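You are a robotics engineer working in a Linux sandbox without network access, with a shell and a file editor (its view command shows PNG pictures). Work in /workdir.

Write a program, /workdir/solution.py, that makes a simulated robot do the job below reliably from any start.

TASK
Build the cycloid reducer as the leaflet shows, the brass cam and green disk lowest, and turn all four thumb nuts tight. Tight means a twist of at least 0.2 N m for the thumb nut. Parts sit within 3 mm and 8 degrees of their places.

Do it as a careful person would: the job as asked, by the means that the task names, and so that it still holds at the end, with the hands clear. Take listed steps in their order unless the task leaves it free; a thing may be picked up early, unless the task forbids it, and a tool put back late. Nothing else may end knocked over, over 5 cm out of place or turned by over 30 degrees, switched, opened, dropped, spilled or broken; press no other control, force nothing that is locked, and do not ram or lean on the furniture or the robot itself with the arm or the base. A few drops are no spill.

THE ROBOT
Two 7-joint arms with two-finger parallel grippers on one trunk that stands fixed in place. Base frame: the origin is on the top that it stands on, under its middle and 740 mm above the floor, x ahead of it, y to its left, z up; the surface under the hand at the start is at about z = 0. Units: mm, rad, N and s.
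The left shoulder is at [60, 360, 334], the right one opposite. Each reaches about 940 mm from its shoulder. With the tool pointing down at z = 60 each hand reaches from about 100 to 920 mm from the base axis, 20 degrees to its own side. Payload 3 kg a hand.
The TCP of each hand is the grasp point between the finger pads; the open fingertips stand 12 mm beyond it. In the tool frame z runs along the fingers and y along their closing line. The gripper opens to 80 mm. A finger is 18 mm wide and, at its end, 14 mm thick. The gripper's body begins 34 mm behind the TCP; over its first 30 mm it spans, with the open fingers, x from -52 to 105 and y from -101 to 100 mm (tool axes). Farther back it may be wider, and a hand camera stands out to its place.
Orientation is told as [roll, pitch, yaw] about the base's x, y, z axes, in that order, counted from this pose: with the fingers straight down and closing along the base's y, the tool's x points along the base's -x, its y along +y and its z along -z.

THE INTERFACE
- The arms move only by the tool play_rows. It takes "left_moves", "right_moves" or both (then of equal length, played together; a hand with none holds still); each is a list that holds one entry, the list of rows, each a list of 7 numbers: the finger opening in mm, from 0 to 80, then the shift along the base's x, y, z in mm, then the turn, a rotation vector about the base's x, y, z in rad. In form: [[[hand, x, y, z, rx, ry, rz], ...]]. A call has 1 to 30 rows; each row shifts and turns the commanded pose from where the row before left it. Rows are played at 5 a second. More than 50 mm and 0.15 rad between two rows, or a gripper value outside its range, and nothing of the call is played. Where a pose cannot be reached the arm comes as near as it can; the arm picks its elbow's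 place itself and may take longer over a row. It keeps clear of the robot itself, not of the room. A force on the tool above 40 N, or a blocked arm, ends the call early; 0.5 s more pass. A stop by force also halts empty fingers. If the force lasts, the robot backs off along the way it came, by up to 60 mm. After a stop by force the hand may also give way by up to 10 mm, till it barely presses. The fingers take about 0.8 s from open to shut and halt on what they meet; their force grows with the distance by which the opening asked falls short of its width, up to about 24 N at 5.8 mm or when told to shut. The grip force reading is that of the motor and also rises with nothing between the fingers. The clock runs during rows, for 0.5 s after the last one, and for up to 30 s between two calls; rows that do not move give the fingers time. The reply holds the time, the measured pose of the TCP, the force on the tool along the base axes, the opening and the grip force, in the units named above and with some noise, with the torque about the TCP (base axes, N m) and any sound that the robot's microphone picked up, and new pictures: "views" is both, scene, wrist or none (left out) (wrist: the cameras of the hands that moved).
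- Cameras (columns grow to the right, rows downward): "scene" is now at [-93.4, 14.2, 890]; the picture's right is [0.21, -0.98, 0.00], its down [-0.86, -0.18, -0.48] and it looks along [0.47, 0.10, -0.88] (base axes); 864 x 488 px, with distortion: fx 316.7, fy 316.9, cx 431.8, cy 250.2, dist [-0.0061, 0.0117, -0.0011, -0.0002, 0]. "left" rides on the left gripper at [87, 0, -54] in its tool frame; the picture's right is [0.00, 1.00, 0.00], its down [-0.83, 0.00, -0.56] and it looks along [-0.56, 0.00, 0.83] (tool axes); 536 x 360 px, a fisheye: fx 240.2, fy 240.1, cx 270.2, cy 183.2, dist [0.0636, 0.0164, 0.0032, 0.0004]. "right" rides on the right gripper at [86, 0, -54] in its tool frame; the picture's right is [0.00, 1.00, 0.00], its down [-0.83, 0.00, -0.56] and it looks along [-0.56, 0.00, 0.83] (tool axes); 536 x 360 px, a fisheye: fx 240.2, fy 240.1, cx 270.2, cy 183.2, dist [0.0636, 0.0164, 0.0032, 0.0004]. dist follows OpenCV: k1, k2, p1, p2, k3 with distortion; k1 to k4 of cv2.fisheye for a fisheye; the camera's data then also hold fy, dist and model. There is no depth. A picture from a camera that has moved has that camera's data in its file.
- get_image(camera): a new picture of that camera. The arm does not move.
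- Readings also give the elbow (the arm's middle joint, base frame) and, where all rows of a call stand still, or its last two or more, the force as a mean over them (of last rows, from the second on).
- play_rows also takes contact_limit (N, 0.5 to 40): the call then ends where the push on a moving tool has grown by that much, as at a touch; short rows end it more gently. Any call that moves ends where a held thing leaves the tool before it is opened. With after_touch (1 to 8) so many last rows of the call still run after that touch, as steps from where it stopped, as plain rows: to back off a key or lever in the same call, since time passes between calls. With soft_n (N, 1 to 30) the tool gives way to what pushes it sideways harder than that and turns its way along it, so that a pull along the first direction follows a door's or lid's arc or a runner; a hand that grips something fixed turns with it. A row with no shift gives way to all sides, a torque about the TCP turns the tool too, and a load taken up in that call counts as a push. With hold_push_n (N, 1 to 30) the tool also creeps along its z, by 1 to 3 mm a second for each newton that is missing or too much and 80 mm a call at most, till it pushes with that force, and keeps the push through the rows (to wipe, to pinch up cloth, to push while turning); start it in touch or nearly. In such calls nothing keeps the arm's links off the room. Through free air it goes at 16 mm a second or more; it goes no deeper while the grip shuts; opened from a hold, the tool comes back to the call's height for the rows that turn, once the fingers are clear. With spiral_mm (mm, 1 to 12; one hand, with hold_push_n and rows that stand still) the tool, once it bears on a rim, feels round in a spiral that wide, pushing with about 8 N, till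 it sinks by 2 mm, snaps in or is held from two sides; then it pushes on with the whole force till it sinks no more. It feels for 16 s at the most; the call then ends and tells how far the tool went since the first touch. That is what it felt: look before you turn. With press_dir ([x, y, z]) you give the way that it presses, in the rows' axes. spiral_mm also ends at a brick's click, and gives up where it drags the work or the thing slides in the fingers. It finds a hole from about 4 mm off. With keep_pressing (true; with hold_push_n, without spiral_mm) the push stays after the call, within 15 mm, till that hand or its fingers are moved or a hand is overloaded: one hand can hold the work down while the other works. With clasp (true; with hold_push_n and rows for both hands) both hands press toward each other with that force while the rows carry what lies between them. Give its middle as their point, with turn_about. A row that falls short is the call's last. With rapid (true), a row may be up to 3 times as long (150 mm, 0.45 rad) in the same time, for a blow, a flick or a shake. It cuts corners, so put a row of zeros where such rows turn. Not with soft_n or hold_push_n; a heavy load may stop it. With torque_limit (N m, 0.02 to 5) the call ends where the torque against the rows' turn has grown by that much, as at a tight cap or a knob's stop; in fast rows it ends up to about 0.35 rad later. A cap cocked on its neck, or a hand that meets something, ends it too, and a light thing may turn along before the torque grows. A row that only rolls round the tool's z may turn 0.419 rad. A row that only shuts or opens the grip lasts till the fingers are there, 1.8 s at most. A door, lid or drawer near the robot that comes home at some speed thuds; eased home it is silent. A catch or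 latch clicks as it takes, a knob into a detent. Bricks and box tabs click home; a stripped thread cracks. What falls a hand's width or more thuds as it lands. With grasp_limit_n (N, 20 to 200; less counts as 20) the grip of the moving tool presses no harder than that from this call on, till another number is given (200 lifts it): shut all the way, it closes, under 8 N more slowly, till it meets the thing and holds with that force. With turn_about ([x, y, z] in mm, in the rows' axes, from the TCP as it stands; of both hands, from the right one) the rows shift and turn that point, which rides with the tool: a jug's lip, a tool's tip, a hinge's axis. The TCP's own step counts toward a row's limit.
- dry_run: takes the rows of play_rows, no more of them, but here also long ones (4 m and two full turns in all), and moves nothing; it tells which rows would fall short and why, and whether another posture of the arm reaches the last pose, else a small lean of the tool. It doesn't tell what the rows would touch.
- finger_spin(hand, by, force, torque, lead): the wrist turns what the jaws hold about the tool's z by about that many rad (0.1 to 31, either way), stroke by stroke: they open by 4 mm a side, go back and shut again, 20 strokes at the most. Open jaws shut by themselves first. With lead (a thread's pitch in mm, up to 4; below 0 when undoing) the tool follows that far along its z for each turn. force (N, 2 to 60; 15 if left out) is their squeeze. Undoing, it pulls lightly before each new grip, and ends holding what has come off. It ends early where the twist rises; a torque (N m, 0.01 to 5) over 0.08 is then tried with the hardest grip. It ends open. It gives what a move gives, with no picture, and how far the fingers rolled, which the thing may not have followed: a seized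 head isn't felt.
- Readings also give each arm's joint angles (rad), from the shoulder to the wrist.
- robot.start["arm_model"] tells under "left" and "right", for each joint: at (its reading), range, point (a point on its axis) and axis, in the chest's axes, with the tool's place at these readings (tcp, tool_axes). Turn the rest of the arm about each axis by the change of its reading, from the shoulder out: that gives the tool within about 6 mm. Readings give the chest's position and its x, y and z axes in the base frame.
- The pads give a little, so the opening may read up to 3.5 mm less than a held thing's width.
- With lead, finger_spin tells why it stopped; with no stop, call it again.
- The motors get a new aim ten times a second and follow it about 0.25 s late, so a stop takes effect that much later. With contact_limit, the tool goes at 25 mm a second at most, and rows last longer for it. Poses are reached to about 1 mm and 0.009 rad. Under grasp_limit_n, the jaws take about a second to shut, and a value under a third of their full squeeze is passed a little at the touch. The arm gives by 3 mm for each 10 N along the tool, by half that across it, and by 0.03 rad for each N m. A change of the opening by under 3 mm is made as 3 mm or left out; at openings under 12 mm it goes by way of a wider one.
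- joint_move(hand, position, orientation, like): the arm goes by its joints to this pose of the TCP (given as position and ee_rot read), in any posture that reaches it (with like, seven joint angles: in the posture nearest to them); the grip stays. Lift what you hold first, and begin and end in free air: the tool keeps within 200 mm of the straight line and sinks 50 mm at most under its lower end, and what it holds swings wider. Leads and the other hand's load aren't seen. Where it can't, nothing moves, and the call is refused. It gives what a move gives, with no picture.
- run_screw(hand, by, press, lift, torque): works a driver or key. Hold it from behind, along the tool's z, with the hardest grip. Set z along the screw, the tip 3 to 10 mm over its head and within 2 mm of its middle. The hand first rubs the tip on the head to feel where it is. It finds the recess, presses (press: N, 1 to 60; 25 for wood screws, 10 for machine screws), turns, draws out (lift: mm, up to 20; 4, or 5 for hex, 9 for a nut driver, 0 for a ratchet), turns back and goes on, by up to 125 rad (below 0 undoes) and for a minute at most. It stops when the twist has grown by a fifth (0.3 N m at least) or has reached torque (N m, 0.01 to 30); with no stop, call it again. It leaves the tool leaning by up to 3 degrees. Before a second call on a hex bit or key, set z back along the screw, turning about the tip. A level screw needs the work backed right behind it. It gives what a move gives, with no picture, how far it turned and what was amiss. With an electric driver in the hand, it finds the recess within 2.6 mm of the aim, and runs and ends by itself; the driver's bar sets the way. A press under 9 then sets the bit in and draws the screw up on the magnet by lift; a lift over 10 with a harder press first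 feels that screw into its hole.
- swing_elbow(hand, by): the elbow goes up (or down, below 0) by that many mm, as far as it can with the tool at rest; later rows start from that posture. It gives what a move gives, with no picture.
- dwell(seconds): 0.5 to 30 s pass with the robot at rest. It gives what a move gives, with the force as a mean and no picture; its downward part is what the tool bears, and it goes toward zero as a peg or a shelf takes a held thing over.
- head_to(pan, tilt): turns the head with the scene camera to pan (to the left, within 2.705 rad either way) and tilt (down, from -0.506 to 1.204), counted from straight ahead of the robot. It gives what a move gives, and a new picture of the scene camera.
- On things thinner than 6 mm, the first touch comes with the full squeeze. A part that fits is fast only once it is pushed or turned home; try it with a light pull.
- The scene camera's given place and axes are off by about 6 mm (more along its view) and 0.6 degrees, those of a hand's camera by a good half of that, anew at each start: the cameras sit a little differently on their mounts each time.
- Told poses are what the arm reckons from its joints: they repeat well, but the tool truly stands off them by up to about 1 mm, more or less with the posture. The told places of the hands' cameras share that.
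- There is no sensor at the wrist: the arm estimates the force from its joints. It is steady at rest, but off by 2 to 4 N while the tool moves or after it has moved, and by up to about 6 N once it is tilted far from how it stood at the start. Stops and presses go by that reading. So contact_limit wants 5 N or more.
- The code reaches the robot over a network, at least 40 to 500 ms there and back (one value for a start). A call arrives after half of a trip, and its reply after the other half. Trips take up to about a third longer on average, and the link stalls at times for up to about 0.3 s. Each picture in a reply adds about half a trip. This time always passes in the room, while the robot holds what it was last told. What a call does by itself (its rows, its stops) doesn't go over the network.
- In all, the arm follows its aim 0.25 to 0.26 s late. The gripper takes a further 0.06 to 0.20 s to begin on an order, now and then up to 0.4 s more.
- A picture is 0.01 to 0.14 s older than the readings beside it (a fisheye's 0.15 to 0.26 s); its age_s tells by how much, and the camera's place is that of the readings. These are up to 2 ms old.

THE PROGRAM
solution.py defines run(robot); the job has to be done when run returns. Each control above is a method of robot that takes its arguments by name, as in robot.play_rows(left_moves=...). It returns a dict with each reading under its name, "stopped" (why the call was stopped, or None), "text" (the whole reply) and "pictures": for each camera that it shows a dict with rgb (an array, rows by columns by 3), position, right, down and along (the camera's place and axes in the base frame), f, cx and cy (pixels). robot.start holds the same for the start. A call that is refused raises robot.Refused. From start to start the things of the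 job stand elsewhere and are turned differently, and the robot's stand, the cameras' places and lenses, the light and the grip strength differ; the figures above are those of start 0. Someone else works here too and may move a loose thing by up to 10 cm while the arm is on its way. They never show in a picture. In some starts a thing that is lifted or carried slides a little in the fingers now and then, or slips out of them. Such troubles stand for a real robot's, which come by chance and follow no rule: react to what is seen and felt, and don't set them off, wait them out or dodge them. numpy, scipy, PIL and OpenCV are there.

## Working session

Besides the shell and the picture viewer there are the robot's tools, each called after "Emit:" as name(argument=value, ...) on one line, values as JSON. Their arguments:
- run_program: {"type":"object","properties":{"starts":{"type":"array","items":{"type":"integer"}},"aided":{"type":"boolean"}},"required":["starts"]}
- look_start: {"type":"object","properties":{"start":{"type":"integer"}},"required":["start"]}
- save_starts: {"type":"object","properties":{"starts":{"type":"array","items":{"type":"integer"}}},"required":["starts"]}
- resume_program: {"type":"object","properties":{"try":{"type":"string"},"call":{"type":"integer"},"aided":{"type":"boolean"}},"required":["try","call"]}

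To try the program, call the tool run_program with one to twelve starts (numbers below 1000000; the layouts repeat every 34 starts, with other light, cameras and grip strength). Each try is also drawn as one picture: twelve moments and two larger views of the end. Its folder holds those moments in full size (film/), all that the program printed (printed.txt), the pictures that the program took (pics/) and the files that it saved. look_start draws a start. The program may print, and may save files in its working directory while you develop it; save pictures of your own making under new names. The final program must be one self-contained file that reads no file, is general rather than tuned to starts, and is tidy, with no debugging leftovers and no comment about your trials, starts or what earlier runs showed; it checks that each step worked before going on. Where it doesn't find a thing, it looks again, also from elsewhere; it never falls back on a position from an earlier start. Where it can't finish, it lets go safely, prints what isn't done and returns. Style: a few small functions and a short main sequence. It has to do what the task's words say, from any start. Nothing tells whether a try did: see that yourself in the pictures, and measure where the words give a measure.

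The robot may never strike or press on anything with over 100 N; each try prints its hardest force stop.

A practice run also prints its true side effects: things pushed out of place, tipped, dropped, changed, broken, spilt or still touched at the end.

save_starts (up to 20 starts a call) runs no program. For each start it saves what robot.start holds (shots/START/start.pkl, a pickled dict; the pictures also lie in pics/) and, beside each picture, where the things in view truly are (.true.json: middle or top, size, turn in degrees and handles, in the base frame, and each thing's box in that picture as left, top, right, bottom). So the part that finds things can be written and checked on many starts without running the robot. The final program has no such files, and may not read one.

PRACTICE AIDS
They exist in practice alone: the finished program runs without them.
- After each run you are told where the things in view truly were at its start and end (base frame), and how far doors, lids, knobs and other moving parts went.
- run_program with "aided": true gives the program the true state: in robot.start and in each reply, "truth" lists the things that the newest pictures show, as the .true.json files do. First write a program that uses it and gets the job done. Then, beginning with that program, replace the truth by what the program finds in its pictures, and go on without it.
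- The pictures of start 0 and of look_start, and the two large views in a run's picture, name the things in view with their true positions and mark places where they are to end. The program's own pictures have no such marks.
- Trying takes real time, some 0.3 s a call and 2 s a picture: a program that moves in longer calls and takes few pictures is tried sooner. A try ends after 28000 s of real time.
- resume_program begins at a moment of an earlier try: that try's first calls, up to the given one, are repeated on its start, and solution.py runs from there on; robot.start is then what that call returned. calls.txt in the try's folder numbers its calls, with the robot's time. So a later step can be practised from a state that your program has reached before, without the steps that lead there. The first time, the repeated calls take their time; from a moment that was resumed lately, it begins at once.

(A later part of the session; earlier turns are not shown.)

```bash
cd /workdir; cat dev/p3_hand.py dev/p4_plan.py
```

```text
# ---------------------------------------------------------------- moving

def rows_along(poses, width, pace):
    """Rows that lead through the poses, each at most pace mm long."""
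    rows = []
    for A, B in zip(poses, poses[1:]):
        step = step_between(A, B)
        count = int(max(1, np.ceil(norm(step[:3]) / pace), np.ceil(norm(step[3:]) / 0.14)))
        rows += [[float(width), *(step / count).tolist()]] * count
    return rows


class Hand:
    """One arm with its gripper and camera. `goal` is its commanded pose, `load` what it holds, in the tool frame."""

    def __init__(self, robot, side):
        self.robot, self.side, self.reading, self.aim = robot, side, robot.start, 80.0
        self.load, self.load_views = None, []
        model = robot.start["arm_model"][side]
        tool = pose(*np.add(model["tcp"], robot.start["chest position"]))
        tool[:3, :3] = np.transpose(model["tool_axes"])
        self.told_mount = inv(tool) @ camera_pose(robot.start["pictures"][side])
        self.mount, self.goal = self.told_mount.copy(), self.tool
        self.shoulder = np.array(model["point"][0][:2])
        self.easy_twist = -np.mean(model["range"][6]) * round(np.dot(model["axis"][6], tool[:3, 2]))
        self.home = pose(480, self.shoulder[1], 430) @ DOWN

    @property
    def tool(self):
        return pose(*self.read("position"), *self.read("ee_rot")[::-1]) @ DOWN

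    @property
    def width(self):
        return self.read("gripper_width")

    def read(self, name):
        return self.reading[f"{self.side}_{name}"]

    def play(self, rows, **options):
        """Plays the rows; tells why they were stopped, if they were."""
        for first in range(0, len(rows), 30):
            self.reading = self.robot.play_rows(**{f"{self.side}_moves": [rows[first:first + 30]]}, **options)
            stopped = self.reading["stopped"]
            if stopped and "left the tool" in stopped:
                self.goal, self.load = self.tool, None
                raise Failed("the part slipped out of the fingers")
            if stopped:
                return stopped
        return None

    def rest(self, count):
        return [[float(self.aim), 0, 0, 0, 0, 0, 0]] * count

    def move(self, *poses, pace=40.0):
        """Moves through the poses in free air."""
        stopped = self.play(rows_along([self.goal, *poses], self.aim, pace) + self.rest(1))
        error = step_between(poses[-1], self.tool)
        if stopped or norm(error[:3]) > 5 or norm(error[3:]) > 0.05:
            self.goal = self.tool
            raise Failed(f"the {self.side} hand did not get to its place")
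        self.goal = poses[-1]

    def feel_to(self, goal, pace, force):
        """Moves straight to the goal, or until it touches something."""
        line = unit(step_between(self.goal, goal)[:3])
        stopped = self.play(rows_along([self.goal, goal], self.aim, pace) + self.rest(1), contact_limit=force)
        self.goal = pose(*line * (line @ step_between(goal, self.tool)[:3])) @ goal if stopped else goal

    def press_in(self, force):
        """Pushes down and feels round for the hole."""
        self.play(self.rest(2), hold_push_n=force, spiral_mm=2, press_dir=[0, 0, -1])
        self.goal = self.tool

    def grip(self, width):
        self.aim = width
        self.play(self.rest(4))

    def spin(self, angle, torque):
        """Screws on what is between the fingers; tells whether the twist rose to the torque."""
        self.reading = self.robot.finger_spin(hand=self.side, by=angle, force=15, torque=torque, lead=NUT_PITCH)
        self.goal, self.aim = self.tool, self.width
        return "torque" in (self.reading["stopped"] or "")

    def look(self):
        self.play(self.rest(2), views="wrist")
        return View(self.reading["pictures"][self.side], self)

    def reaches(self, poses):
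        """Asks the robot whether the arm could follow these poses."""
        poses = [self.goal, *poses[::-1][::1 + len(poses) // 28][::-1]]
        rows = [[float(self.aim), *step_between(A, B).tolist()] for A, B in zip(poses, poses[1:])]
        return "fall short" not in self.robot.dry_run(**{f"{self.side}_moves": [rows]})["text"]

    def straighten(self):
        """Brings an elbow that has wandered sideways back over the line from shoulder to wrist."""
        joints = np.array(self.read("joint angles"))
        if abs(joints[2]) > 0.25:
            self.move(above(self, self.goal, max(0, 260 - self.goal[2, 3])))
            with suppress(self.robot.Refused):
                self.reading = self.robot.joint_move(
                    hand=self.side, position=list(self.read("position")), orientation=list(self.read("ee_rot")),
                    like=(joints + (joints[2], 0, -joints[2], 0, -joints[4], 0, 0)).tolist())
                self.goal = self.tool


def calibrate(hand, views, base):
    """Finds how the camera truly sits on the hand from its pads and views of the base; gives the base's pose."""
    shifts = [pose(*shift) for shift in grid(*[np.linspace(-10, 10, 17)] * 3)]
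    support = sum(edge_support(v, *pad_edges(v.width), v.tool @ shifts, 1.5) for v in views[:2])
    hand.mount = inv(shifts[int(np.argmax(support))]) @ hand.mount
    sightings = []
    for view in views:
        base = best_pose(BASE, nearby(base, 12, 2, 0.09, 0.03), [view], blur=2)
        found, match = fit(BASE, base, [view], (5, 5, 5, 0.03, 0.03, 0.05), reaches=(7, 6, 5, 4, 3, 2, 1.5, 1.5))
        if match > 0.6:
            sightings.append((view.tool, inv(view.pose) @ found))
    if len(sightings) < 2:
        raise Failed("the base is not seen clearly")
    for reach in (5, 3, 2, 2):
        terms = [edge_terms(v, *pad_edges(v.width), v.tool, reach) for v in views]
        stiffness = np.mean([t[0] for t in terms], 0) + 0.01 * np.eye(6)
        by_pads = np.linalg.solve(stiffness, np.mean([t[1] for t in terms], 0))

        def errors(x):
            mount, placed = inv(motion(x[:6])) @ hand.mount, base @ pose(*x[6:])
            steps = [step_of(inv(placed) @ tool @ mount @ seen) for tool, seen in sightings]
            return np.r_[np.ravel(steps / np.array([0.4, 0.4, 0.4, 0.0015, 0.0015, 0.001])),
                         np.linalg.cholesky(stiffness).T @ (x[:6] - by_pads)]

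        x = least_squares(errors, np.zeros(10), loss="soft_l1", x_scale="jac").x
        hand.mount, base = inv(motion(x[:6])) @ hand.mount, base @ pose(*x[6:])
    return base


# ---------------------------------------------------------------- keeping clear

def polar(hand, tool):
    """A tool pose as radius, bearing and height about the arm's foot, the wrist's twist and the lean."""
    x, y = tool[:2, 3] - hand.shoulder
    bearing = np.arctan2(y, x)
    R = np.array([[cos(bearing), sin(bearing), 0], [-sin(bearing), cos(bearing), 0], [0, 0, 1]]) @ (tool @ DOWN)[:3, :3]
    twist = np.arctan2(R[1, 0] - R[0, 1], R[0, 0] + R[1, 1]) - hand.easy_twist
    lean = np.array([-R[1, 2], R[0, 2]]) / np.sinc(np.arccos(min(R[2, 2], 1)) / pi)
    return np.array([np.hypot(x, y), bearing, tool[2, 3], wrap(twist), *lean])


def from_polar(hand, radius, bearing, z, twist, lean_x=0.0, lean_y=0.0):
    return (pose(*hand.shoulder, yaw=bearing) @ motion(np.array([radius, 0, z, lean_x, lean_y, 0]))
            @ pose(yaw=twist + hand.easy_twist) @ DOWN)


def arm_line(hand, tool):
    """Points along the arm from the top of the hand to the elbow, and how far the wrist is from the shoulder."""
    shoulder, top = np.array([*hand.shoulder, 334]), tool[:3, 3] - 207 * tool[:3, 2]
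    inward = (shoulder - top) * (1, 1, 0)
    wrist = top + 88 * unit(inward - (inward @ tool[:3, 2]) * tool[:3, 2])
    stretch, ahead = norm(wrist - shoulder), unit(wrist - shoulder)
    along = np.clip((327 ** 2 - 393 ** 2 + stretch ** 2) / (2 * stretch), -327, 327)
    elbow = shoulder + along * ahead + np.sqrt(327 ** 2 - along ** 2) * unit((0, 0, 1) - ahead[2] * ahead)
    return np.vstack([top, np.linspace(wrist, elbow, 6)]), stretch


def above(hand, tool, height):
    """The pose so much higher, and farther from the arm's foot where the elbow would else fold too far."""
    tool, outward = raised(tool, height), pose(*2 * unit(tool[:2, 3] - hand.shoulder))
    while arm_line(hand, tool)[1] < 250:
        tool = outward @ tool
    return tool


def viewpoint(hand, target, distance, twist, lean):
    """The tool pose from which the hand's camera looks at the target point."""
    turned = from_polar(hand, 0, np.arctan2(*(target[:2] - hand.shoulder)[::-1]), 0, twist, 0, lean)
    return pose(*(target - apply(turned @ hand.mount, np.array([0, 0, distance])))) @ turned


class Room:
    """What the arms keep clear of: things, the table, and the walls beyond it (at an x) and to its right (at a y)."""

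    def __init__(self, things, walls):
        self.points, self.walls = np.vstack([thing.points for thing in things]), walls
        self.tree, self.tall = cKDTree(self.points), cKDTree(self.points[self.points[:, 2] > 60])

    def clearance(self, hand, tool, boxes):
        """The least distance (up to 20) of the arm and of the boxes in the tool frame from anything."""
        reach = boxes[:, :, None] * tool[:3, :3]
        low, high, arm = reach.min(1).sum(-1) + tool[:3, 3], reach.max(1).sum(-1) + tool[:3, 3], arm_line(hand, tool)[0]
        least = min(20, low[4:, 2].min(), self.tall.query(arm, distance_upper_bound=90)[0].min() - 70,
                    self.walls[0] - max(high[:, 0].max(), arm[:, 0].max() + 70),
                    min(low[:, 1].min(), arm[:, 1].min() - 70) - self.walls[1])
        local = (self.points - tool[:3, 3]) @ tool[:3, :3]
        local = local[((local > boxes[:, 0].min(0) - 20) & (local < boxes[:, 1].max(0) + 20)).all(1)][:, None]
        beyond = np.maximum(boxes[:, 0] - local, local - boxes[:, 1])
        return (norm(np.maximum(beyond, 0), axis=2) + np.minimum(beyond.max(2), 0)).min(initial=least)

    def strain(self, hand, tool, width, rise=0):
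        """How awkward it is to come down by `rise` to the pose: infinite where the arm can't or has no room."""
        stretches = [arm_line(hand, raised(tool, height))[1] for height in (0, rise)]
        twist = abs(polar(hand, tool)[3])
        if min(stretches) < 243 or max(stretches) > 705 or twist > 2.6:
            return np.inf
        room = self.clearance(hand, tool, hand_boxes(width))
        if room > 1:
            room = min(room, self.clearance(hand, above(hand, tool, rise + 25), hand_boxes(width)))
        awkward = max(0, 7 - room) + max(0, 300 - min(stretches), max(stretches) - 620) / 20 + twist / 2
        return awkward if room > 1 else np.inf

    def route(self, hand, goal):
        """Poses that lead round the arm's foot to the goal, higher up or farther ahead where something is in the way."""
        boxes = hand_boxes(max(hand.aim, hand.width))
        if hand.load:
            boxes = np.vstack([boxes, [(hand.load.points.min(0), hand.load.points.max(0))]])
        ends = np.array([polar(hand, hand.goal), polar(hand, goal)])
        count = int(np.max(abs(ends[1] - ends[0]) / (45, 45 / ends[:, 0].max(), 45, 0.13, 0.13, 0.13))) + 2
        for bulge in (0, 60, 120, 200):
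            way = [pose(bulge * sin(pi * k / (count - 1))) @ from_polar(hand, *place)
                   for k, place in enumerate(np.linspace(*ends, count))]
            lifts = [next((lift for lift in range(0, 300, 15) if self.clearance(hand, above(hand, T, lift), boxes) > 15),
                          None) for T in way]
            if None not in lifts[1:-1]:
                lifts = maximum_filter([lift or 0 for lift in lifts], 3)
                return [above(hand, T, lift) for T, lift in zip(way, lifts)] + [goal]
        return None


# ---------------------------------------------------------------- grips and seats

# Where the jaws close (in the part's frame), how they may lean, how far down the part they reach, its width there.
Grip = namedtuple("Grip", "sites pitches depth width opening")
KEYED = ("brass cam", "steel cam", "flange")  # round to grip, but not to seat
LEANS = (0, 0.25, -0.25, 0.5, -0.45, 0.7, 0.9)


def round_grip(kind, depth, width, pitches=LEANS):
    sites = [pose(yaw=yaw) for yaw in np.arange(0, SHAPES[kind].period or 0.1, 0.2)]
    return Grip(sites, pitches, depth, width, width + 13)


def wall_grip(lobe):
    """One finger in a disk's bore, the other on a lobe of its rim."""
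    return Grip([pose(yaw=lobe) @ pose(30.6, yaw=yaw) for yaw in (pi / 2, -pi / 2)], (0,), 4, 36, 46)


GRIPS = {
    "roller": round_grip("roller", 14, 18),
    "lying roller": Grip([pose(3)], (0, 0.3, -0.3, 0.6, 0.87), 16.5, 18, 31),
    "brass cam": round_grip("brass cam", 6.5, 30), "steel cam": round_grip("steel cam", 6.5, 30),
    "green disk": wall_grip(LOBE / 2), "yellow disk": wall_grip(0),
    "flange": round_grip("flange", 18, 40), "bearing": round_grip("bearing", 9, 52),
    "cover": Grip([pose(51), pose(51, yaw=pi)], (0, 0.25, -0.25, 0.5), 6.5, 17, 26),
    "nut": round_grip("nut", 9.5, 26),
}


def hold(kind, site, pitch):
    """The part's pose in the tool frame when the hand takes it at the site, leaning by pitch about its closing line."""
    turned, depth = pose(pitch=pitch) @ DOWN, GRIPS[kind].depth
    pad = apply(turned, grid(np.linspace(-9, 9, 19), [0], np.linspace(-5, 12, 18)))
    lowest = pad[:, 2].min()
    middle = pad[pad[:, 2] < lowest + depth, 0].mean()
    return inv(site @ pose(-middle, 0, SHAPES[kind].height - depth - lowest) @ turned)


# Places in the base's frame; the height above them at which a part is free, the opening that lets it go, and the
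# height at which that is done, where the fingers have no room lower down.
Seat = namedtuple("Seat", "places free opening drop", defaults=(0,))
DISK_TURN = pi / 14  # the disks mesh with the rollers at this turn while the brass cam points along -y
NUT_START, NUT_DOWN, NUT_PITCH = 116.5, 110.0, 1.0
SEATS = {
    "roller": Seat([pose(yaw=k * pi / 4) @ pose(RING_RADIUS, 0, PLATE_TOP) for k in range(8)], 25, 25, 2),
    "brass cam": Seat([pose(0, -THROW, PLATE_TOP, -pi / 2)], 20, 40),
    "green disk": Seat([pose(0, -THROW, PLATE_TOP, DISK_TURN)], 25, 42, 14),
    "steel cam": Seat([pose(0, THROW, PLATE_TOP + LAYER, pi / 2)], 14, 38),
    "yellow disk": Seat([pose(0, THROW, PLATE_TOP + LAYER, DISK_TURN)], 16, 42, 6),
    "flange": Seat([pose(0, 0, 80, DISK_TURN)], 24, 52),
    "bearing": Seat([pose(0, 0, 102)], 31, 62),
    "cover": Seat([pose(0, 0, 102.5)], 29, 26),
    "nut": Seat([pose(yaw=(k + 0.5) * pi / 2) @ pose(POST_RADIUS, 0, NUT_START) for k in range(4)], 11, 38),
}
ORDER = [part for part, seat in SEATS.items() for _ in seat.places]
```

```bash
cd /workdir; cat dev/p5_bench.py
```

```text
# ---------------------------------------------------------------- the bench and what lies on it

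FURNITURE = Counter(["leaflet", "rack"])
PARTS = Counter(sorted(ORDER, key=lambda part: -SHAPES[part].radius))


class Bench:
    """The two hands and all that is known about the things round them."""

    def __init__(self, robot):
        self.hands = [Hand(robot, side) for side in ("left", "right")]
        self.fixed = [Thing("mast", pose())] + [Thing("arm", pose(*hand.shoulder)) for hand in self.hands]
        self.loose, self.built, self.tried, self.base, self.walls = [], [], [], None, (np.inf, -np.inf)

    def things(self, but=None):
        return [thing for thing in self.fixed + self.loose + self.built if thing is not but]

    def room(self, but=None):
        return Room(self.things(but), self.walls)

    def missing(self):
        loads = [hand.load for hand in self.hands if hand.load]
        return FURNITURE + PARTS - Counter(thing.part for thing in self.things() + loads)

    def park(self, hand):
        if norm(step_between(hand.goal, hand.home)) > 5:
            hand.move(*self.room().route(hand, hand.home) or [hand.home], pace=49)

    def way(self, hand, goal, *then):
        """A route to the goal, if the arm can follow it and go on through `then`. Parks the other arm first."""
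        self.park(self.hands[hand is self.hands[0]])
        route = self.room().route(hand, goal)
        return route if route and hand.reaches([*route, *then]) else None

    def travel(self, hand, goal):
        route = self.way(hand, goal)
        if not route:
            raise Failed(f"the {hand.side} hand has no way to its place")
        hand.move(*route, pace=49)
        hand.goal = pose(*step_between(goal, hand.tool)[:3] / 4) @ goal  # bleeds off errors in the commanded pose

    def look_at(self, hands, target, distance, twist):
        """A view of the target point, if one of the hands can get there."""
        room, options = self.room(), []
        for hand, lean in product(hands, (0, 0.2, -0.2, 0.4, 0.6)):
            tool = viewpoint(hand, target, distance, twist, lean)
            options.append((room.strain(hand, tool, 80) + 3 * abs(lean) + hand.goal[2, 3] / 100, hand, tool))
        for cost, hand, tool in sorted(options, key=lambda option: option[0]):
            if cost < np.inf:
                with suppress(Failed):
                    self.travel(hand, tool)
                    return [hand.look()]
        return []

    def confirm(self, thing, views, least=0.4):
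        """Tells whether the views show the thing about where it is believed to be, and corrects its pose."""
        shape, others = thing.shape, self.things(thing)
        guesses = nearby(thing.pose, 4, 1, 4 / shape.radius * bool(shape.period), 1.5 / shape.radius)
        T, match = fit(shape, best_pose(shape, guesses, views, others), views, level(shape), others, (3, 2, 1.5, 1.5))
        if match > least:
            thing.pose = T
        return match > least

    def notice(self, views):
        """Corrects the poses of the loose things that the views show well, and finds those that were moved."""
        for thing in list(self.loose):
            clear = [view for view in views if norm(view.pose[:3, 3] - thing.pose[:3, 3]) < 280
                     and view.share(thing, self.things(thing)) > 0.8]
            if clear and not self.confirm(thing, clear, 0.3):
                self.loose.remove(thing)
        self.discover(views, FURNITURE, self.fixed, 3)
        self.discover(views, PARTS, self.loose, 1.5)

    def discover(self, views, parts, known, cell):
        """Adds those of the parts to `known` that are missing and show in the views."""
        chart = Chart(views, self.things(), cell)
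        for floor, part in product((0, 8), parts):
            kinds = [kind for kind in PAINTS if kind.endswith(part) and self.missing()[part]]
            sightings = [(score, Thing(kind, T)) for kind in kinds
                         for score, T in chart.likely(SHAPES[kind], PAINTS[kind], floor) if score > 0.5]
            for _, thing in sorted(sightings, key=lambda sighting: -sighting[0]):
                under = [other for other in self.things() if other.gap(thing.pose) < 2]
                if self.missing()[part] and all(other.kind in ("rack", "base") for other in under):
                    thing.pose = raised(thing.pose, max([0] + [other.shape.layers[0].top for other in under]))
                    if self.confirm(thing, best_views(views, thing, self.things()), 0.3):
                        known.append(thing)

    def search(self):
        """Looks for missing things, first below the hand that worked last, then all over the table."""
        last = min((hand.goal[:3, 3] for hand in self.hands), key=lambda place: place[2]) * (1, 1, 0)
        spots = grid((100, 300, 480), self.base[1, 3] + np.linspace(-540, 540, 7), [0])
        for spot, twist in product([last, *sorted(spots, key=lambda spot: norm(spot - last))], (0.8, -0.8)):
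            if not self.missing():
                return
            for view in self.look_at(self.hands, spot, 280, twist):
                self.notice([view])
        if self.missing():
            raise Stuck("not found: " + ", ".join(self.missing()))


# The left hand's places for a first look round (x, y, yaw, pitch); the right hand's mirror them.
OUTLOOKS = [(440, 400, 1.0, 0.1), (400, 400, 1.57, 0.15), (315, 360, 0, 0.59), (215, 40, -1.25, 0.59),
            (440, 110, 0, 0.4), (440, 360, 0, 0.35)]


def look_round(bench, height):
    views = []
    for hand, (x, y, yaw, pitch) in product(bench.hands, OUTLOOKS):
        side = np.sign(hand.shoulder[1])
        with suppress(Failed):
            bench.travel(hand, above(hand, pose(x, side * y, 0, side * yaw, pitch) @ DOWN, height))
            views.append(hand.look())
    return views


def measure_base(bench, guess):
    """Goes round the base with each hand, which also calibrates its camera; gives the views."""
    bench.fixed.append(Thing("base", guess))
    try:
        rounds = [sum((bench.look_at([hand], guess[:3, 3] + (0, 0, 85), 165, twist) for twist in (-1.8, -0.6, 0.6, 1.8)), [])
                  for hand in bench.hands[::-1]]
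        A, B = (calibrate(hand, views, guess) for hand, views in zip(bench.hands[::-1], rounds))
    finally:
        bench.fixed.pop()
    bench.base = best_of(SHAFT, BASE.equivalents(A @ motion(step_of(inv(A) @ B) / 2)), sum(rounds, []))
    bench.fixed.append(Thing("base", bench.base))
    return sum(rounds, [])


def survey(bench):
    """Finds the walls, the base and all that lies on the table."""
    views = []
    for height in (205, 250, 300):
        views += look_round(bench, height)
        chart = Chart(views, bench.things(), 3)
        far_edge, right_edge = chart.table_edges()
        bench.walls = far_edge + 30, right_edge - 120
        for _, guess in chart.likely(BASE, GREY)[:1]:
            with suppress(Failed):
                return bench.notice(views + measure_base(bench, guess))
    raise Stuck("the base was not found")


# ---------------------------------------------------------------- choosing how to take and place a part

Option = namedtuple("Option", "cost hand tool pose")  # pose: that of the part while the hand is at `tool`


def options(bench, room, hand, held, poses, width, rise, extra=0.0):
    """The hand's ways of being at one of the poses with a part that has the pose `held` in the tool frame."""
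    found = [Option(room.strain(hand, T @ inv(held), width, rise) + extra, hand, T @ inv(held), T) for T in poses]
    return [option._replace(cost=option.cost + 10 * sum(norm(step_between(option.tool, T) * (1, 1, 1, 40, 40, 40)) < 20
                                                        for T in bench.tried))
            for option in found if option.cost < np.inf]


def seatings(bench, room, hand, part, held):
    """The ways of bringing a held part to one of its free seats."""
    seat = SEATS[part]
    free = [bench.base @ place for place in seat.places
            if not any(thing.part == part and apart(thing.pose, bench.base @ place) < 10 for thing in bench.built)]
    poses = [raised(T, seat.drop) for place in free for T in SHAPES[part].equivalents(place)]
    return options(bench, room, hand, held, poses, seat.opening, seat.free + 12 - seat.drop)


def grasps(bench, thing, direct):
    """The ways of taking a thing; if `direct`, only those in which it can also be seated, with that way."""
    room, grip, found = bench.room(thing), GRIPS[thing.kind], []
    for hand, site, pitch in product(bench.hands, grip.sites, grip.pitches):
        held, extra = hold(thing.kind, site, pitch), 6 * abs(pitch) + hand.goal[2, 3] / 400
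        picks = options(bench, room, hand, held, thing.shape.equivalents(thing.pose), grip.opening, 10, extra)
        if picks and direct:
            ends = sorted(seatings(bench, room, hand, thing.part, held @ thing.shape.turn), key=cost_of)[:1]
            found += [(pick._replace(cost=pick.cost + end.cost), end) for pick in picks for end in ends]
        else:
            found += [(pick,) for pick in picks]
    return sorted(found, key=lambda plan: plan[0].cost)


def cost_of(option):
    return option.cost


def feasible(bench, option):
    return bench.way(option.hand, above(option.hand, option.tool, 60), option.tool) is not None


def resting(load):
    """What the load is once it is set down, upright if at all possible, and its pose then in the tool frame."""
    leans = [pose(pitch=pitch) @ DOWN for pitch in np.arange(-0.52, 1.06, 0.01)]
    kind, lean = load.part, max(leans, key=lambda T: (T @ load.pose)[2, 2])
    T = lean @ load.pose
    middle, yaw = T[:3, 3], yaw_of(T)
    if kind == "roller" and T[2, 2] < cos(0.3):
        kind, lean = "lying roller", min(leans, key=lambda T: abs((T @ load.pose)[2, 2]) + 0.1 * abs(T[0, 2]))
        T = lean @ load.pose @ pose(z=ROLLER.height / 2)
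        middle, yaw = T[:3, 3], np.arctan2(T[1, 2], T[0, 2])
    return kind, inv(lean) @ pose(*middle[:2], apply(lean, load.points)[:, 2].min(), yaw)


def free_spots(bench, radius):
    """Roomy places on the table, well apart from each other, first those that both arms reach with ease."""
    spots = grid(np.arange(200, 521, 20), bench.base[1, 3] + np.arange(-400, 401, 20))
    space = cKDTree(bench.room().points[:, :2]).query(spots)[0] - radius
    reach = np.array([norm(spots - hand.shoulder, axis=1) for hand in bench.hands])
    cost = np.maximum(0, np.maximum(350 - reach, reach - 600)).sum(0) / 10 - np.minimum(space, 50)
    chosen = []
    for k in np.argsort(cost):
        if space[k] > 10 and all(norm(spots[k] - spot) > 70 for spot in chosen):
            chosen.append(spots[k])
    return chosen[:12]


# ---------------------------------------------------------------- the steps

def fetch(bench, part):
    """Takes a part of this kind, if it can in a way that suits its seat, else in any way, else one that is in the way."""
    wanted = sorted((thing for thing in bench.loose if thing.part == part),
                    key=lambda thing: (thing.kind == part, apart(thing.pose, bench.base)))
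    around_it = sorted((thing for thing in bench.loose if thing.part != part and thing.gap(wanted[0].pose) < 130),
                       key=lambda thing: thing.gap(wanted[0].pose))
    for thing, direct in [*product(wanted, [True]), *product(wanted + around_it, [False])]:
        for plan in grasps(bench, thing, direct)[:30]:
            if all(feasible(bench, option) for option in plan):
                thing.pose = plan[0].pose
                grasp(bench, plan[0].hand, thing, inv(plan[0].tool) @ thing.pose)
                return plan[0].hand
    raise Stuck(f"the {part} cannot be reached")


def grasp(bench, hand, thing, held):
    """Closes in on the thing, looking twice on the way, grips it and lifts it off."""
    grip = GRIPS[thing.kind]
    hand.aim = grip.opening
    bench.travel(hand, above(hand, thing.pose @ inv(held), 100))
    far = hand.look()
    bench.notice([far])
    if thing not in bench.loose or bench.room(thing).strain(hand, thing.pose @ inv(held), grip.opening, 10) == np.inf:
        raise Failed(f"the {thing.kind} is not quite where it was")
    hand.move(above(hand, thing.pose @ inv(held), 35))
    near = hand.look()
    if not (bench.confirm(thing, [near]) and bench.confirm(thing, [far, near])):
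        bench.loose.remove(thing)
        raise Failed(f"the {thing.kind} is gone")
    tool = thing.pose @ inv(held)
    bench.tried.append(tool)
    hand.move(raised(tool, 22), pace=12)
    hand.feel_to(tool, 12, 10)
    if hand.tool[2, 3] < tool[2, 3] + 2:
        hand.grip(0)
    if not abs(hand.width - grip.width + 0.7) < 2.5:
        hand.grip(grip.opening)
        hand.move(raised(hand.goal, 25), pace=12)
        raise Failed(f"the {thing.kind} was missed")
    bench.tried.pop()
    bench.loose.remove(thing)
    hand.load, hand.load_views = Thing(thing.part, inv(hand.tool) @ thing.pose @ thing.shape.turn), []
    hand.move(raised(hand.goal, 10), above(hand, hand.goal, 35), pace=12)
    inspect(hand)


def inspect(hand):
    """Looks how the load sits in the fingers; gives the view and how far that is from what was believed."""
    load, view, spread = hand.load, hand.look(), (1, 1, 0.5, 0.02, 0.02, 0.03)
    views = [view.in_hand()]
    T, match = fit(load.shape, load.pose, views, spread)
    if load.part in KEYED:
        hand.load_views += views
        T = best_of(load.shape, [T @ pose(yaw=yaw) for yaw in load.shape.turns(1.2 / load.shape.radius)], hand.load_views)
        T, match = fit(load.shape, T, views, spread)
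    change, load.pose = step_of(inv(load.pose) @ T), T
    return view, norm(change * (1, 1, 1, 30, 30, 30))


def true_seat(bench, hand, view, place):
    """The seat as this view shows it: the arm's errors differ with its posture, and the flange has some play."""
    others = bench.built + [Thing(hand.load.kind, view.tool @ hand.load.pose)]
    base, match = fit(BASE, bench.base, [view], (2, 2, 2, 0.002, 0.002, 0.01), others)
    place = base @ inv(bench.base) @ place
    if hand.load.part == "bearing":
        flange = others.pop(-2)
        found, match = fit(flange.shape, base @ inv(bench.base) @ flange.pose, [view], (2, 2, 0.3, 0.002, 0.002, 0.001), others)
        place[:2, 3] = found[:2, 3] if match > 0.4 else place[:2, 3]
    return place


def insert(bench, hand):
    """Brings the load to a free seat and lets it go there; tells whether it went in."""
    seat = SEATS[hand.load.part]
    for _ in range(4):
        ways = sorted(seatings(bench, bench.room(), hand, hand.load.part, hand.load.pose), key=cost_of)
        way = next((way for way in ways[:20] if feasible(bench, way)), None)
        if way is None:
            return False
        place = raised(way.pose, -seat.drop)
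        bench.travel(hand, raised(place, seat.free + 12) @ inv(hand.load.pose))
        view, change = inspect(hand)
        if change > 4:
            continue
        aim = true_seat(bench, hand, view, place)
        over, down = (raised(aim, height) @ inv(hand.load.pose) for height in (seat.free, seat.drop))
        hand.move(over, pace=6)
        hand.feel_to(down, 4, 8)
        if hand.tool[2, 3] > down[2, 3] + 2:
            hand.press_in(10)
        if hand.tool[2, 3] < down[2, 3] + 2:
            return check_seat(bench, hand, let_go(hand, seat.opening, hand.load.kind, place), aim)
        bench.tried.append(way.tool)
        hand.move(raised(hand.goal, over[2, 3] - hand.goal[2, 3]), pace=10)
    return False


def let_go(hand, opening, kind, T):
    hand.load = None
    hand.grip(opening)
    hand.move(raised(hand.goal, 20), above(hand, hand.goal, 45), pace=15)
    return Thing(kind, T)


def check_seat(bench, hand, thing, aim):
    """Looks whether the thing sits right down on its seat; if it sits higher, it counts as loose."""
    views, others = [hand.look()], bench.things()
    T = best_of(thing.shape, [raised(aim, z) for z in range(0, SEATS[thing.part].free, 3)], views, others)
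    T, match = fit(thing.shape, T, views, (1, 1, 2, 0.02, 0.02, 0.03), others)
    if match > 0.4 and norm(step_between(aim, T)[:3]) < 3:
        bench.built.append(thing)
        return True
    if match > 0.4:
        bench.loose.append(Thing(thing.kind, T))
    raise Failed(f"the {thing.kind} is not on its seat")


def put_aside(bench, hand):
    """Sets the load down on a free spot, if possible so that it can be taken from there straight to its seat."""
    kind, held = resting(hand.load)
    room, opening = bench.room(), GRIPS[kind].opening
    ways = [way for spot in free_spots(bench, SHAPES[kind].radius) for way in sorted(
        options(bench, room, hand, held, [pose(*spot, 0, yaw) for yaw in np.arange(0, 2 * pi, 0.3)], opening, 10),
        key=cost_of)[:6:2]]
    for direct, way in product((True, False), ways):
        if grasps(bench, Thing(kind, way.pose), direct) and feasible(bench, way):
            bench.travel(hand, above(hand, way.tool, 35))
            hand.move(raised(way.tool, 10), pace=12)
            hand.feel_to(raised(way.tool, -1), 4, 8)
            if hand.tool[2, 3] > way.tool[2, 3] + 3:
                bench.tried.append(way.tool)
                raise Failed("the spot is not free")
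            return bench.loose.append(let_go(hand, opening, kind, way.pose))
    raise Stuck(f"there is no room to set the {kind} down")


def install(bench, part):
    """Gets one more part of this kind onto its seat; after a mishap it looks again and has another go."""
    for _ in range(12):
        try:
            hand = next((hand for hand in bench.hands if hand.load), None)
            if hand is None:
                for hand in bench.hands:
                    hand.straighten()
                bench.search()
                hand = fetch(bench, part)
            if hand.load.part == part and insert(bench, hand):
                return bench.tried.clear()
            put_aside(bench, hand)
        except Failed as mishap:
            print(f"Trying again: {mishap}.")
    raise Stuck(f"the {part} did not go in")


def tighten(bench, nut):
    """Runs a nut down its stud and turns it tight."""
    held, room = hold("nut", pose(), 0), bench.room(nut)
    ways = [way for hand in bench.hands
            for way in options(bench, room, hand, held, [nut.pose @ pose(yaw=yaw) for yaw in np.arange(0, 2 * pi, 0.2)], 39, 10)]
    way = next(way for way in sorted(ways, key=cost_of) if feasible(bench, way))
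    hand, hand.aim = way.hand, 39
    bench.travel(hand, above(hand, way.tool, 35))
    nut.pose = way.pose
    bench.confirm(nut, [hand.look()])
    tool = pose(*step_between(way.pose, nut.pose)[:3]) @ way.tool
    hand.move(raised(tool, 22), pace=12)
    hand.feel_to(tool, 6, 10)
    for _ in range(4):
        if hand.spin(31, 0.25):
            break
    hand.spin(0.6, 0.33)
    hand.move(raised(hand.goal, 20), above(hand, hand.goal, 45), pace=15)
    view = hand.look()
    nut.pose = best_of(nut.shape, [raised(nut.pose, -z) for z in np.arange(0, 9, 0.5)], [view], bench.things(nut))


def run(robot):
    bench = Bench(robot)
    try:
        survey(bench)
        for part in ORDER:
            install(bench, part)
        for nut in bench.built[-4:]:
            tighten(bench, nut)
    except (Stuck, Failed) as trouble:
        print(f"Not done: {trouble}.")
    for hand in bench.hands:
        bench.park(hand)
```

```bash
cd /workdir; cat dev/dbg.py dev/off.py dev/build.sh dev/t_plan.py dev/t_why.py
```

```text
# ---- development logging
import sys as _sys, time as _time
np.set_printoptions(precision=1,suppress=True,linewidth=200,sign=' ')
S6=np.array((1,1,1,57.3,57.3,57.3))
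_log=open('log.txt','w'); _print=print; _calls=[0]
def log(*a): _print(*a,file=_log,flush=True)
def print(*a): log('!!',*a); _print(*a)
def _who(k=2): return _sys._getframe(k).f_code.co_name
def _name(shape): return next((k for k,s in SHAPES.items() if s is shape),'BASE' if shape is BASE else '?')
_fit=fit
def fit(shape,guess,views,*a,**k):
    T,m=_fit(shape,guess,views,*a,**k); w=_who()
    if w=='confirm': w+='<'+_who(3)
    if (w!='confirm<notice' or m<.55) and w!='calibrate': log(f'    fit {w} {_name(shape)} {m:.2f}',step_of(inv(guess)@T)*S6,'at',T[:3,3])
    return T,m
_best_of=best_of
def best_of(shape,poses,*a,**k):
    T=_best_of(shape,poses,*a,**k); log(f'    best_of {_who()} {_name(shape)} {[i for i,p in enumerate(poses) if p is T]}/{len(poses)}'); return T
def _wrap(name,show=lambda *a:''):
    f=globals()[name]
    def g(*a,**k):
        log(f'  > {name}',show(*a,**k),f'call {_calls[0]}'); t=_time.process_time(); r=f(*a,**k)
        if _time.process_time()-t>25: log(f'  < {name} cpu {_time.process_time()-t:.0f}')
        return r
    globals()[name]=g
_wrap('install',lambda b,p:p.upper()); _wrap('put_aside'); _wrap('survey'); _wrap('tighten',lambda b,n:n.pose[:3,3])
_wrap('grasp',lambda b,h,t,held:f'{h.side} {t.kind} {t.pose[:3,3]} polar {polar(h,t.pose@inv(held))*(1,57.3,1,57.3,57.3,57.3)}')
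def _state(h): return f"{h.side[0]} {np.array(h.read('position'))} F {np.array(h.read('contact_force'))} w {h.width} q3 {h.read('joint angles')[2]} {(h.reading['stopped'] or '')[-110:]}"
def _method(name,show):
    f=getattr(Hand,name)
    def g(h,*a,**k):
        try: r=f(h,*a,**k)
        except Failed: log(f'    {name} FAILED <{_who()}',_state(h)); raise
        s=show(h,r,*a,**k)
        if s is not None: log(f'    {name}',s,_state(h))
        return r
    setattr(Hand,name,g)
_method('feel_to',lambda h,r,g,*a:step_between(g,h.tool)*S6); _method('press_in',lambda *a:''); _method('grip',lambda h,r,w:None if w else '')
_method('spin',lambda h,r,*a:f"{a} rolled {h.reading['fingers rolled']} twist {polar(h,h.tool)[3]:.2f}"); _method('move',lambda *a,**k:None)
_method('reaches',lambda h,r,p:None if r else f'NO {_who(4)} {p[-1][:3,3]} '+h.robot.last_dry[h.robot.last_dry.find('fall short'):][:120])
class _Robot:
    def __init__(s,r): s._r=r; s.start=r.start; s.Refused=r.Refused
    def __getattr__(s,n):
        def g(**k):
            _calls[0]+=1; r=getattr(s._r,n)(**k)
            if n=='dry_run': s.last_dry=r['text']
            if n=='joint_move': log('    joint_move',k['hand'],r[k['hand']+'_joint angles'],r['stopped'])
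            if 'sound' in r or 'thud' in r.get('text','') or 'crack' in r.get('text',''): log('    SOUND',r.get('sound'))
            for c in r.get('pictures',{}): log(f'    pic {_calls[0]} {c}')
            return r
        return g
_run=run
def run(robot):
    import traceback
    try: _run(_Robot(robot))
    except Exception: print(traceback.format_exc())
    _print('calls',_calls[0],'cpu',round(_time.process_time()))
# offline helpers: exec the library, rebuild Views from saved runs
import pickle,sys,glob,json,time
exec(''.join(open(f).read() for f in sorted(glob.glob('/workdir/dev/p[0-9]_*.py'))))
np.set_printoptions(precision=2,suppress=True,linewidth=170)
def loadpic(p):
    c=json.load(open(p.replace('.png','.json'))); c['rgb']=cv2.imread(p)[:,:,::-1].copy(); return c
class FakeRobot:
    def __init__(s,n): s.start=pickle.load(open(f'/workdir/shots/{n}/start.pkl','rb'))
def mkview(p,h,w=80):
    h.reading=dict(h.reading); h.reading[h.side+'_gripper_width']=w; return View(loadpic(p),h)
def overlay(v,items,k=3,box=None,gain=1.3,others=()):
    im=cv2.resize(np.clip(v.rgb*gain,0,255).astype('uint8'),None,fx=k,fy=k,interpolation=cv2.INTER_CUBIC)
    for shape,T in items:
        P,_=v.edges(shape,T,others)
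        for u in v.project(apply(T,P)): cv2.circle(im,tuple(np.round((u+.5)*k-.5).astype(int)),0 if k<4 else 1,(255,0,255),-1)
    if box: im=im[box[1]*k:box[3]*k,box[0]*k:box[2]*k]
    return np.ascontiguousarray(im[:,:,::-1])
def state(run):
    return eval([l for f in glob.glob(f'/workdir/runs/{run}*/**/*.txt',recursive=True) for l in open(f) if l.startswith('STATE')][-1][6:])
def strength(v,shape,T,others=()):
    P,t=v.edges(shape,T,others)
    uv,n=v.normals(P,t,T)
    c=norm(sample(v.tones,(uv+.6*n)[None])-sample(v.tones,(uv-.6*n)[None]),axis=-1)[0]
    return np.sqrt(c).mean()
def tune(make,x0,steps,cases,rounds=4):
    # cases: (view,T,spread,others); coordinate search on shape parameters, refitting poses
    x=np.array(x0,float); steps=np.array(steps,float); Ts=[c[1] for c in cases]
    f=lambda x:np.mean([strength(c[0],sh,T,c[3]) for sh in [make(*map(float,x))] for c,T in zip(cases,Ts)])
    for r in range(rounds):
        Ts=[fit(make(*map(float,x)),T,[c[0]],c[2],c[3],reaches=(2,1.5,1.5))[0] for c,T in zip(cases,Ts)]
        for i in range(len(x)):
            ds=np.linspace(-2,2,7)*steps[i]; vals=[f(x+np.eye(len(x))[i]*d) for d in ds]
            x[i]+=ds[np.argmax(vals)]
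        steps*=.6; print(x,round(max(vals),3))
    return x,Ts
def zoom(v,shape,T,half,k,others=(),dots=True,gain=1.3):
    u=v.project(apply(T,np.array([0,0,shape.height/2]))).astype(int); u=np.clip(u,half,np.array(v.rgb.shape[1::-1])-half)
    return overlay(v,[(shape,T)] if dots else [],k,(u[0]-half,u[1]-half,u[0]+half,u[1]+half),gain,others)
def load_run(n,run='030'):
    d=glob.glob(f'/workdir/runs/{run}_start{n}')[0]; S=eval(open(d+'/state.txt').read()[6:]); r=FakeRobot(n%34)
    hands=[Hand(r,'left'),Hand(r,'right')]; views=[]
    for h,m,b in zip(hands,S['mount'],S['base']):
        h.mount,h.base=np.array(m),np.array(b)
        views.append([mkview(f,h) for f in sorted(glob.glob(f'{d}/pics/*_{h.side}.png')) if '/000_' not in f])
    return hands,views
def truths(n):
    out=[]
    for f in sorted(glob.glob(f'/workdir/shots/{n}/pics/*.true.json')):
        for t in json.load(open(f))['things']:
            if not any(t['centre']==o['centre'] for o in out): out.append(t)
    return out
L12=[1,18,2,3,6,7,10,13,14,20,24,33]
def load_bench(n):
    B=Bench(FakeRobot(n%34)); fx,lo,B.base,B.walls=pickle.load(open(f'/workdir/dev/bench/bench{n}.pkl','rb')); B.fixed=[Thing(*x) for x in fx]; B.loose=[Thing(*x) for x in lo]
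    for h in B.hands: h.goal=h.home
    return B
#!/bin/bash
# usage: dev/build.sh [extra files]  -> solution.py
cd /workdir; cat dev/p[0-9]_*.py "$@" > solution.py; python3 -m py_compile solution.py
from off import *
# offline: detection through Bench + planning with no dry runs
for n in map(int,sys.argv[1:]):
    t=time.time()
    hands,(a,b)=load_run(n); views=a[:10]+b[:10]
    B=Bench(FakeRobot(n%34)); B.hands=hands
    f=f'/workdir/dev/bench/bench{n}.pkl'
    try: fx,lo,B.base,B.walls=pickle.load(open(f,'rb')); B.fixed=[Thing(*x) for x in fx]; B.loose=[Thing(*x) for x in lo]
    except FileNotFoundError:
        c=Chart(a[:6]+b[:6],B.things(),3); e=c.table_edges(); B.walls=e[0]+30,e[1]-120
        B.base=best_of(SHAFT,BASE.equivalents(hands[0].base),a[6:10]+b[6:10]); B.fixed.append(Thing('base',B.base)); B.notice(views)
        pickle.dump(([(t.kind,t.pose) for t in B.fixed],[(t.kind,t.pose) for t in B.loose],B.base,B.walls),open(f,'wb'))
    print('L',n,'base',step_of(B.base)[[0,1,5]],'missing',dict(B.missing()),round(time.time()-t),'s')
    for h in hands: h.goal=h.home
    out=[]
    for part in ORDER:
        wanted=sorted((x for x in B.loose if x.part==part),key=lambda x:(x.kind==part,apart(x.pose,B.base)))
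        if not wanted: continue
        for th in wanted:
            p=grasps(B,th,True)
            if p: break
        if p:
            a,e=p[0]; lean=np.arccos(np.clip(-a.tool[2,2],-1,1)); out.append(f"{th.kind[:3]}{a.hand.side[0].upper()}{a.cost:.0f}"+(f"/{lean:.1f}" if lean>.01 else ''))
            place=raised(e.pose,-SEATS[part].drop)
        else:
            th=wanted[0]; q=grasps(B,th,False); r=min(norm(th.pose[:2,3]-h.shoulder) for h in hands)
            out.append(f"[{th.kind} r{r:.0f} "+(f"stage {q[0][0].hand.side[0]} {q[0][0].cost:.0f}]" if q else f'NONE {th.pose[:2,3]}]'))
            place=[B.base@P for P in SEATS[part].places if not any(x.part==part and apart(x.pose,B.base@P)<10 for x in B.built)][0]
        B.loose.remove(th); B.built.append(Thing(part,place))
    print('   ',' '.join(out),round(time.time()-t),'s')
from off import *
def why(B,th,h,T,w):
    out={}
    for o in B.things(th):
        if apart(o.pose,T)>450: continue
        P=o.points; bx=hand_boxes(w); loc=apply(inv(T),P)[:,None]; be=np.maximum(bx[:,0]-loc,loc-bx[:,1]); d=(norm(np.maximum(be,0),axis=2)+np.minimum(be.max(2),0)).min(0)
        out[f'{o.kind}/box{d.argmin()}']=d.min()
        t=P[P[:,2]>60]
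        if len(t): out[f'{o.kind}/arm']=cKDTree(t).query(arm_line(h,T)[0])[0].min()-70
    out['table']=((hand_boxes(w)[4:]*T[2,:3]).min(1).sum(1).min()+T[2,3])
    return sorted(out.items(),key=lambda t:t[1])[:3]
for n,xy in [(18,(141,-232)),(18,(174,-298)),(10,(146,-31)),(10,(124,13)),(13,(165,-401))]:
    B=load_bench(n); th=min(B.loose,key=lambda t:norm(t.pose[:2,3]-xy)); print(n,th.kind,th.pose[:3,3],round(np.degrees(yaw_of(th.pose))))
    B.loose=[t for t in B.loose if t is th]
    g=GRIPS[th.kind]; res=[]
    for h,site,p in product(B.hands,g.sites,g.pitches):
        held=hold(th.kind,site,p)
        for E in th.shape.equivalents(th.pose):
            T=E@inv(held); s=arm_line(h,T)[1]; tw=polar(h,T)[3]
            if 200<s<705 and abs(tw)<2.8: res.append((why(B,th,h,T,g.opening),h.side,p,round(np.degrees(yaw_of(T@DOWN))),round(s),round(tw,1)))
    res.sort(key=lambda r:-min(r[0][0][1],(r[4]-243)/3))
    for r in res[:4]: print('   ',[(k,round(float(v))) for k,v in r[0]],*r[1:])
```

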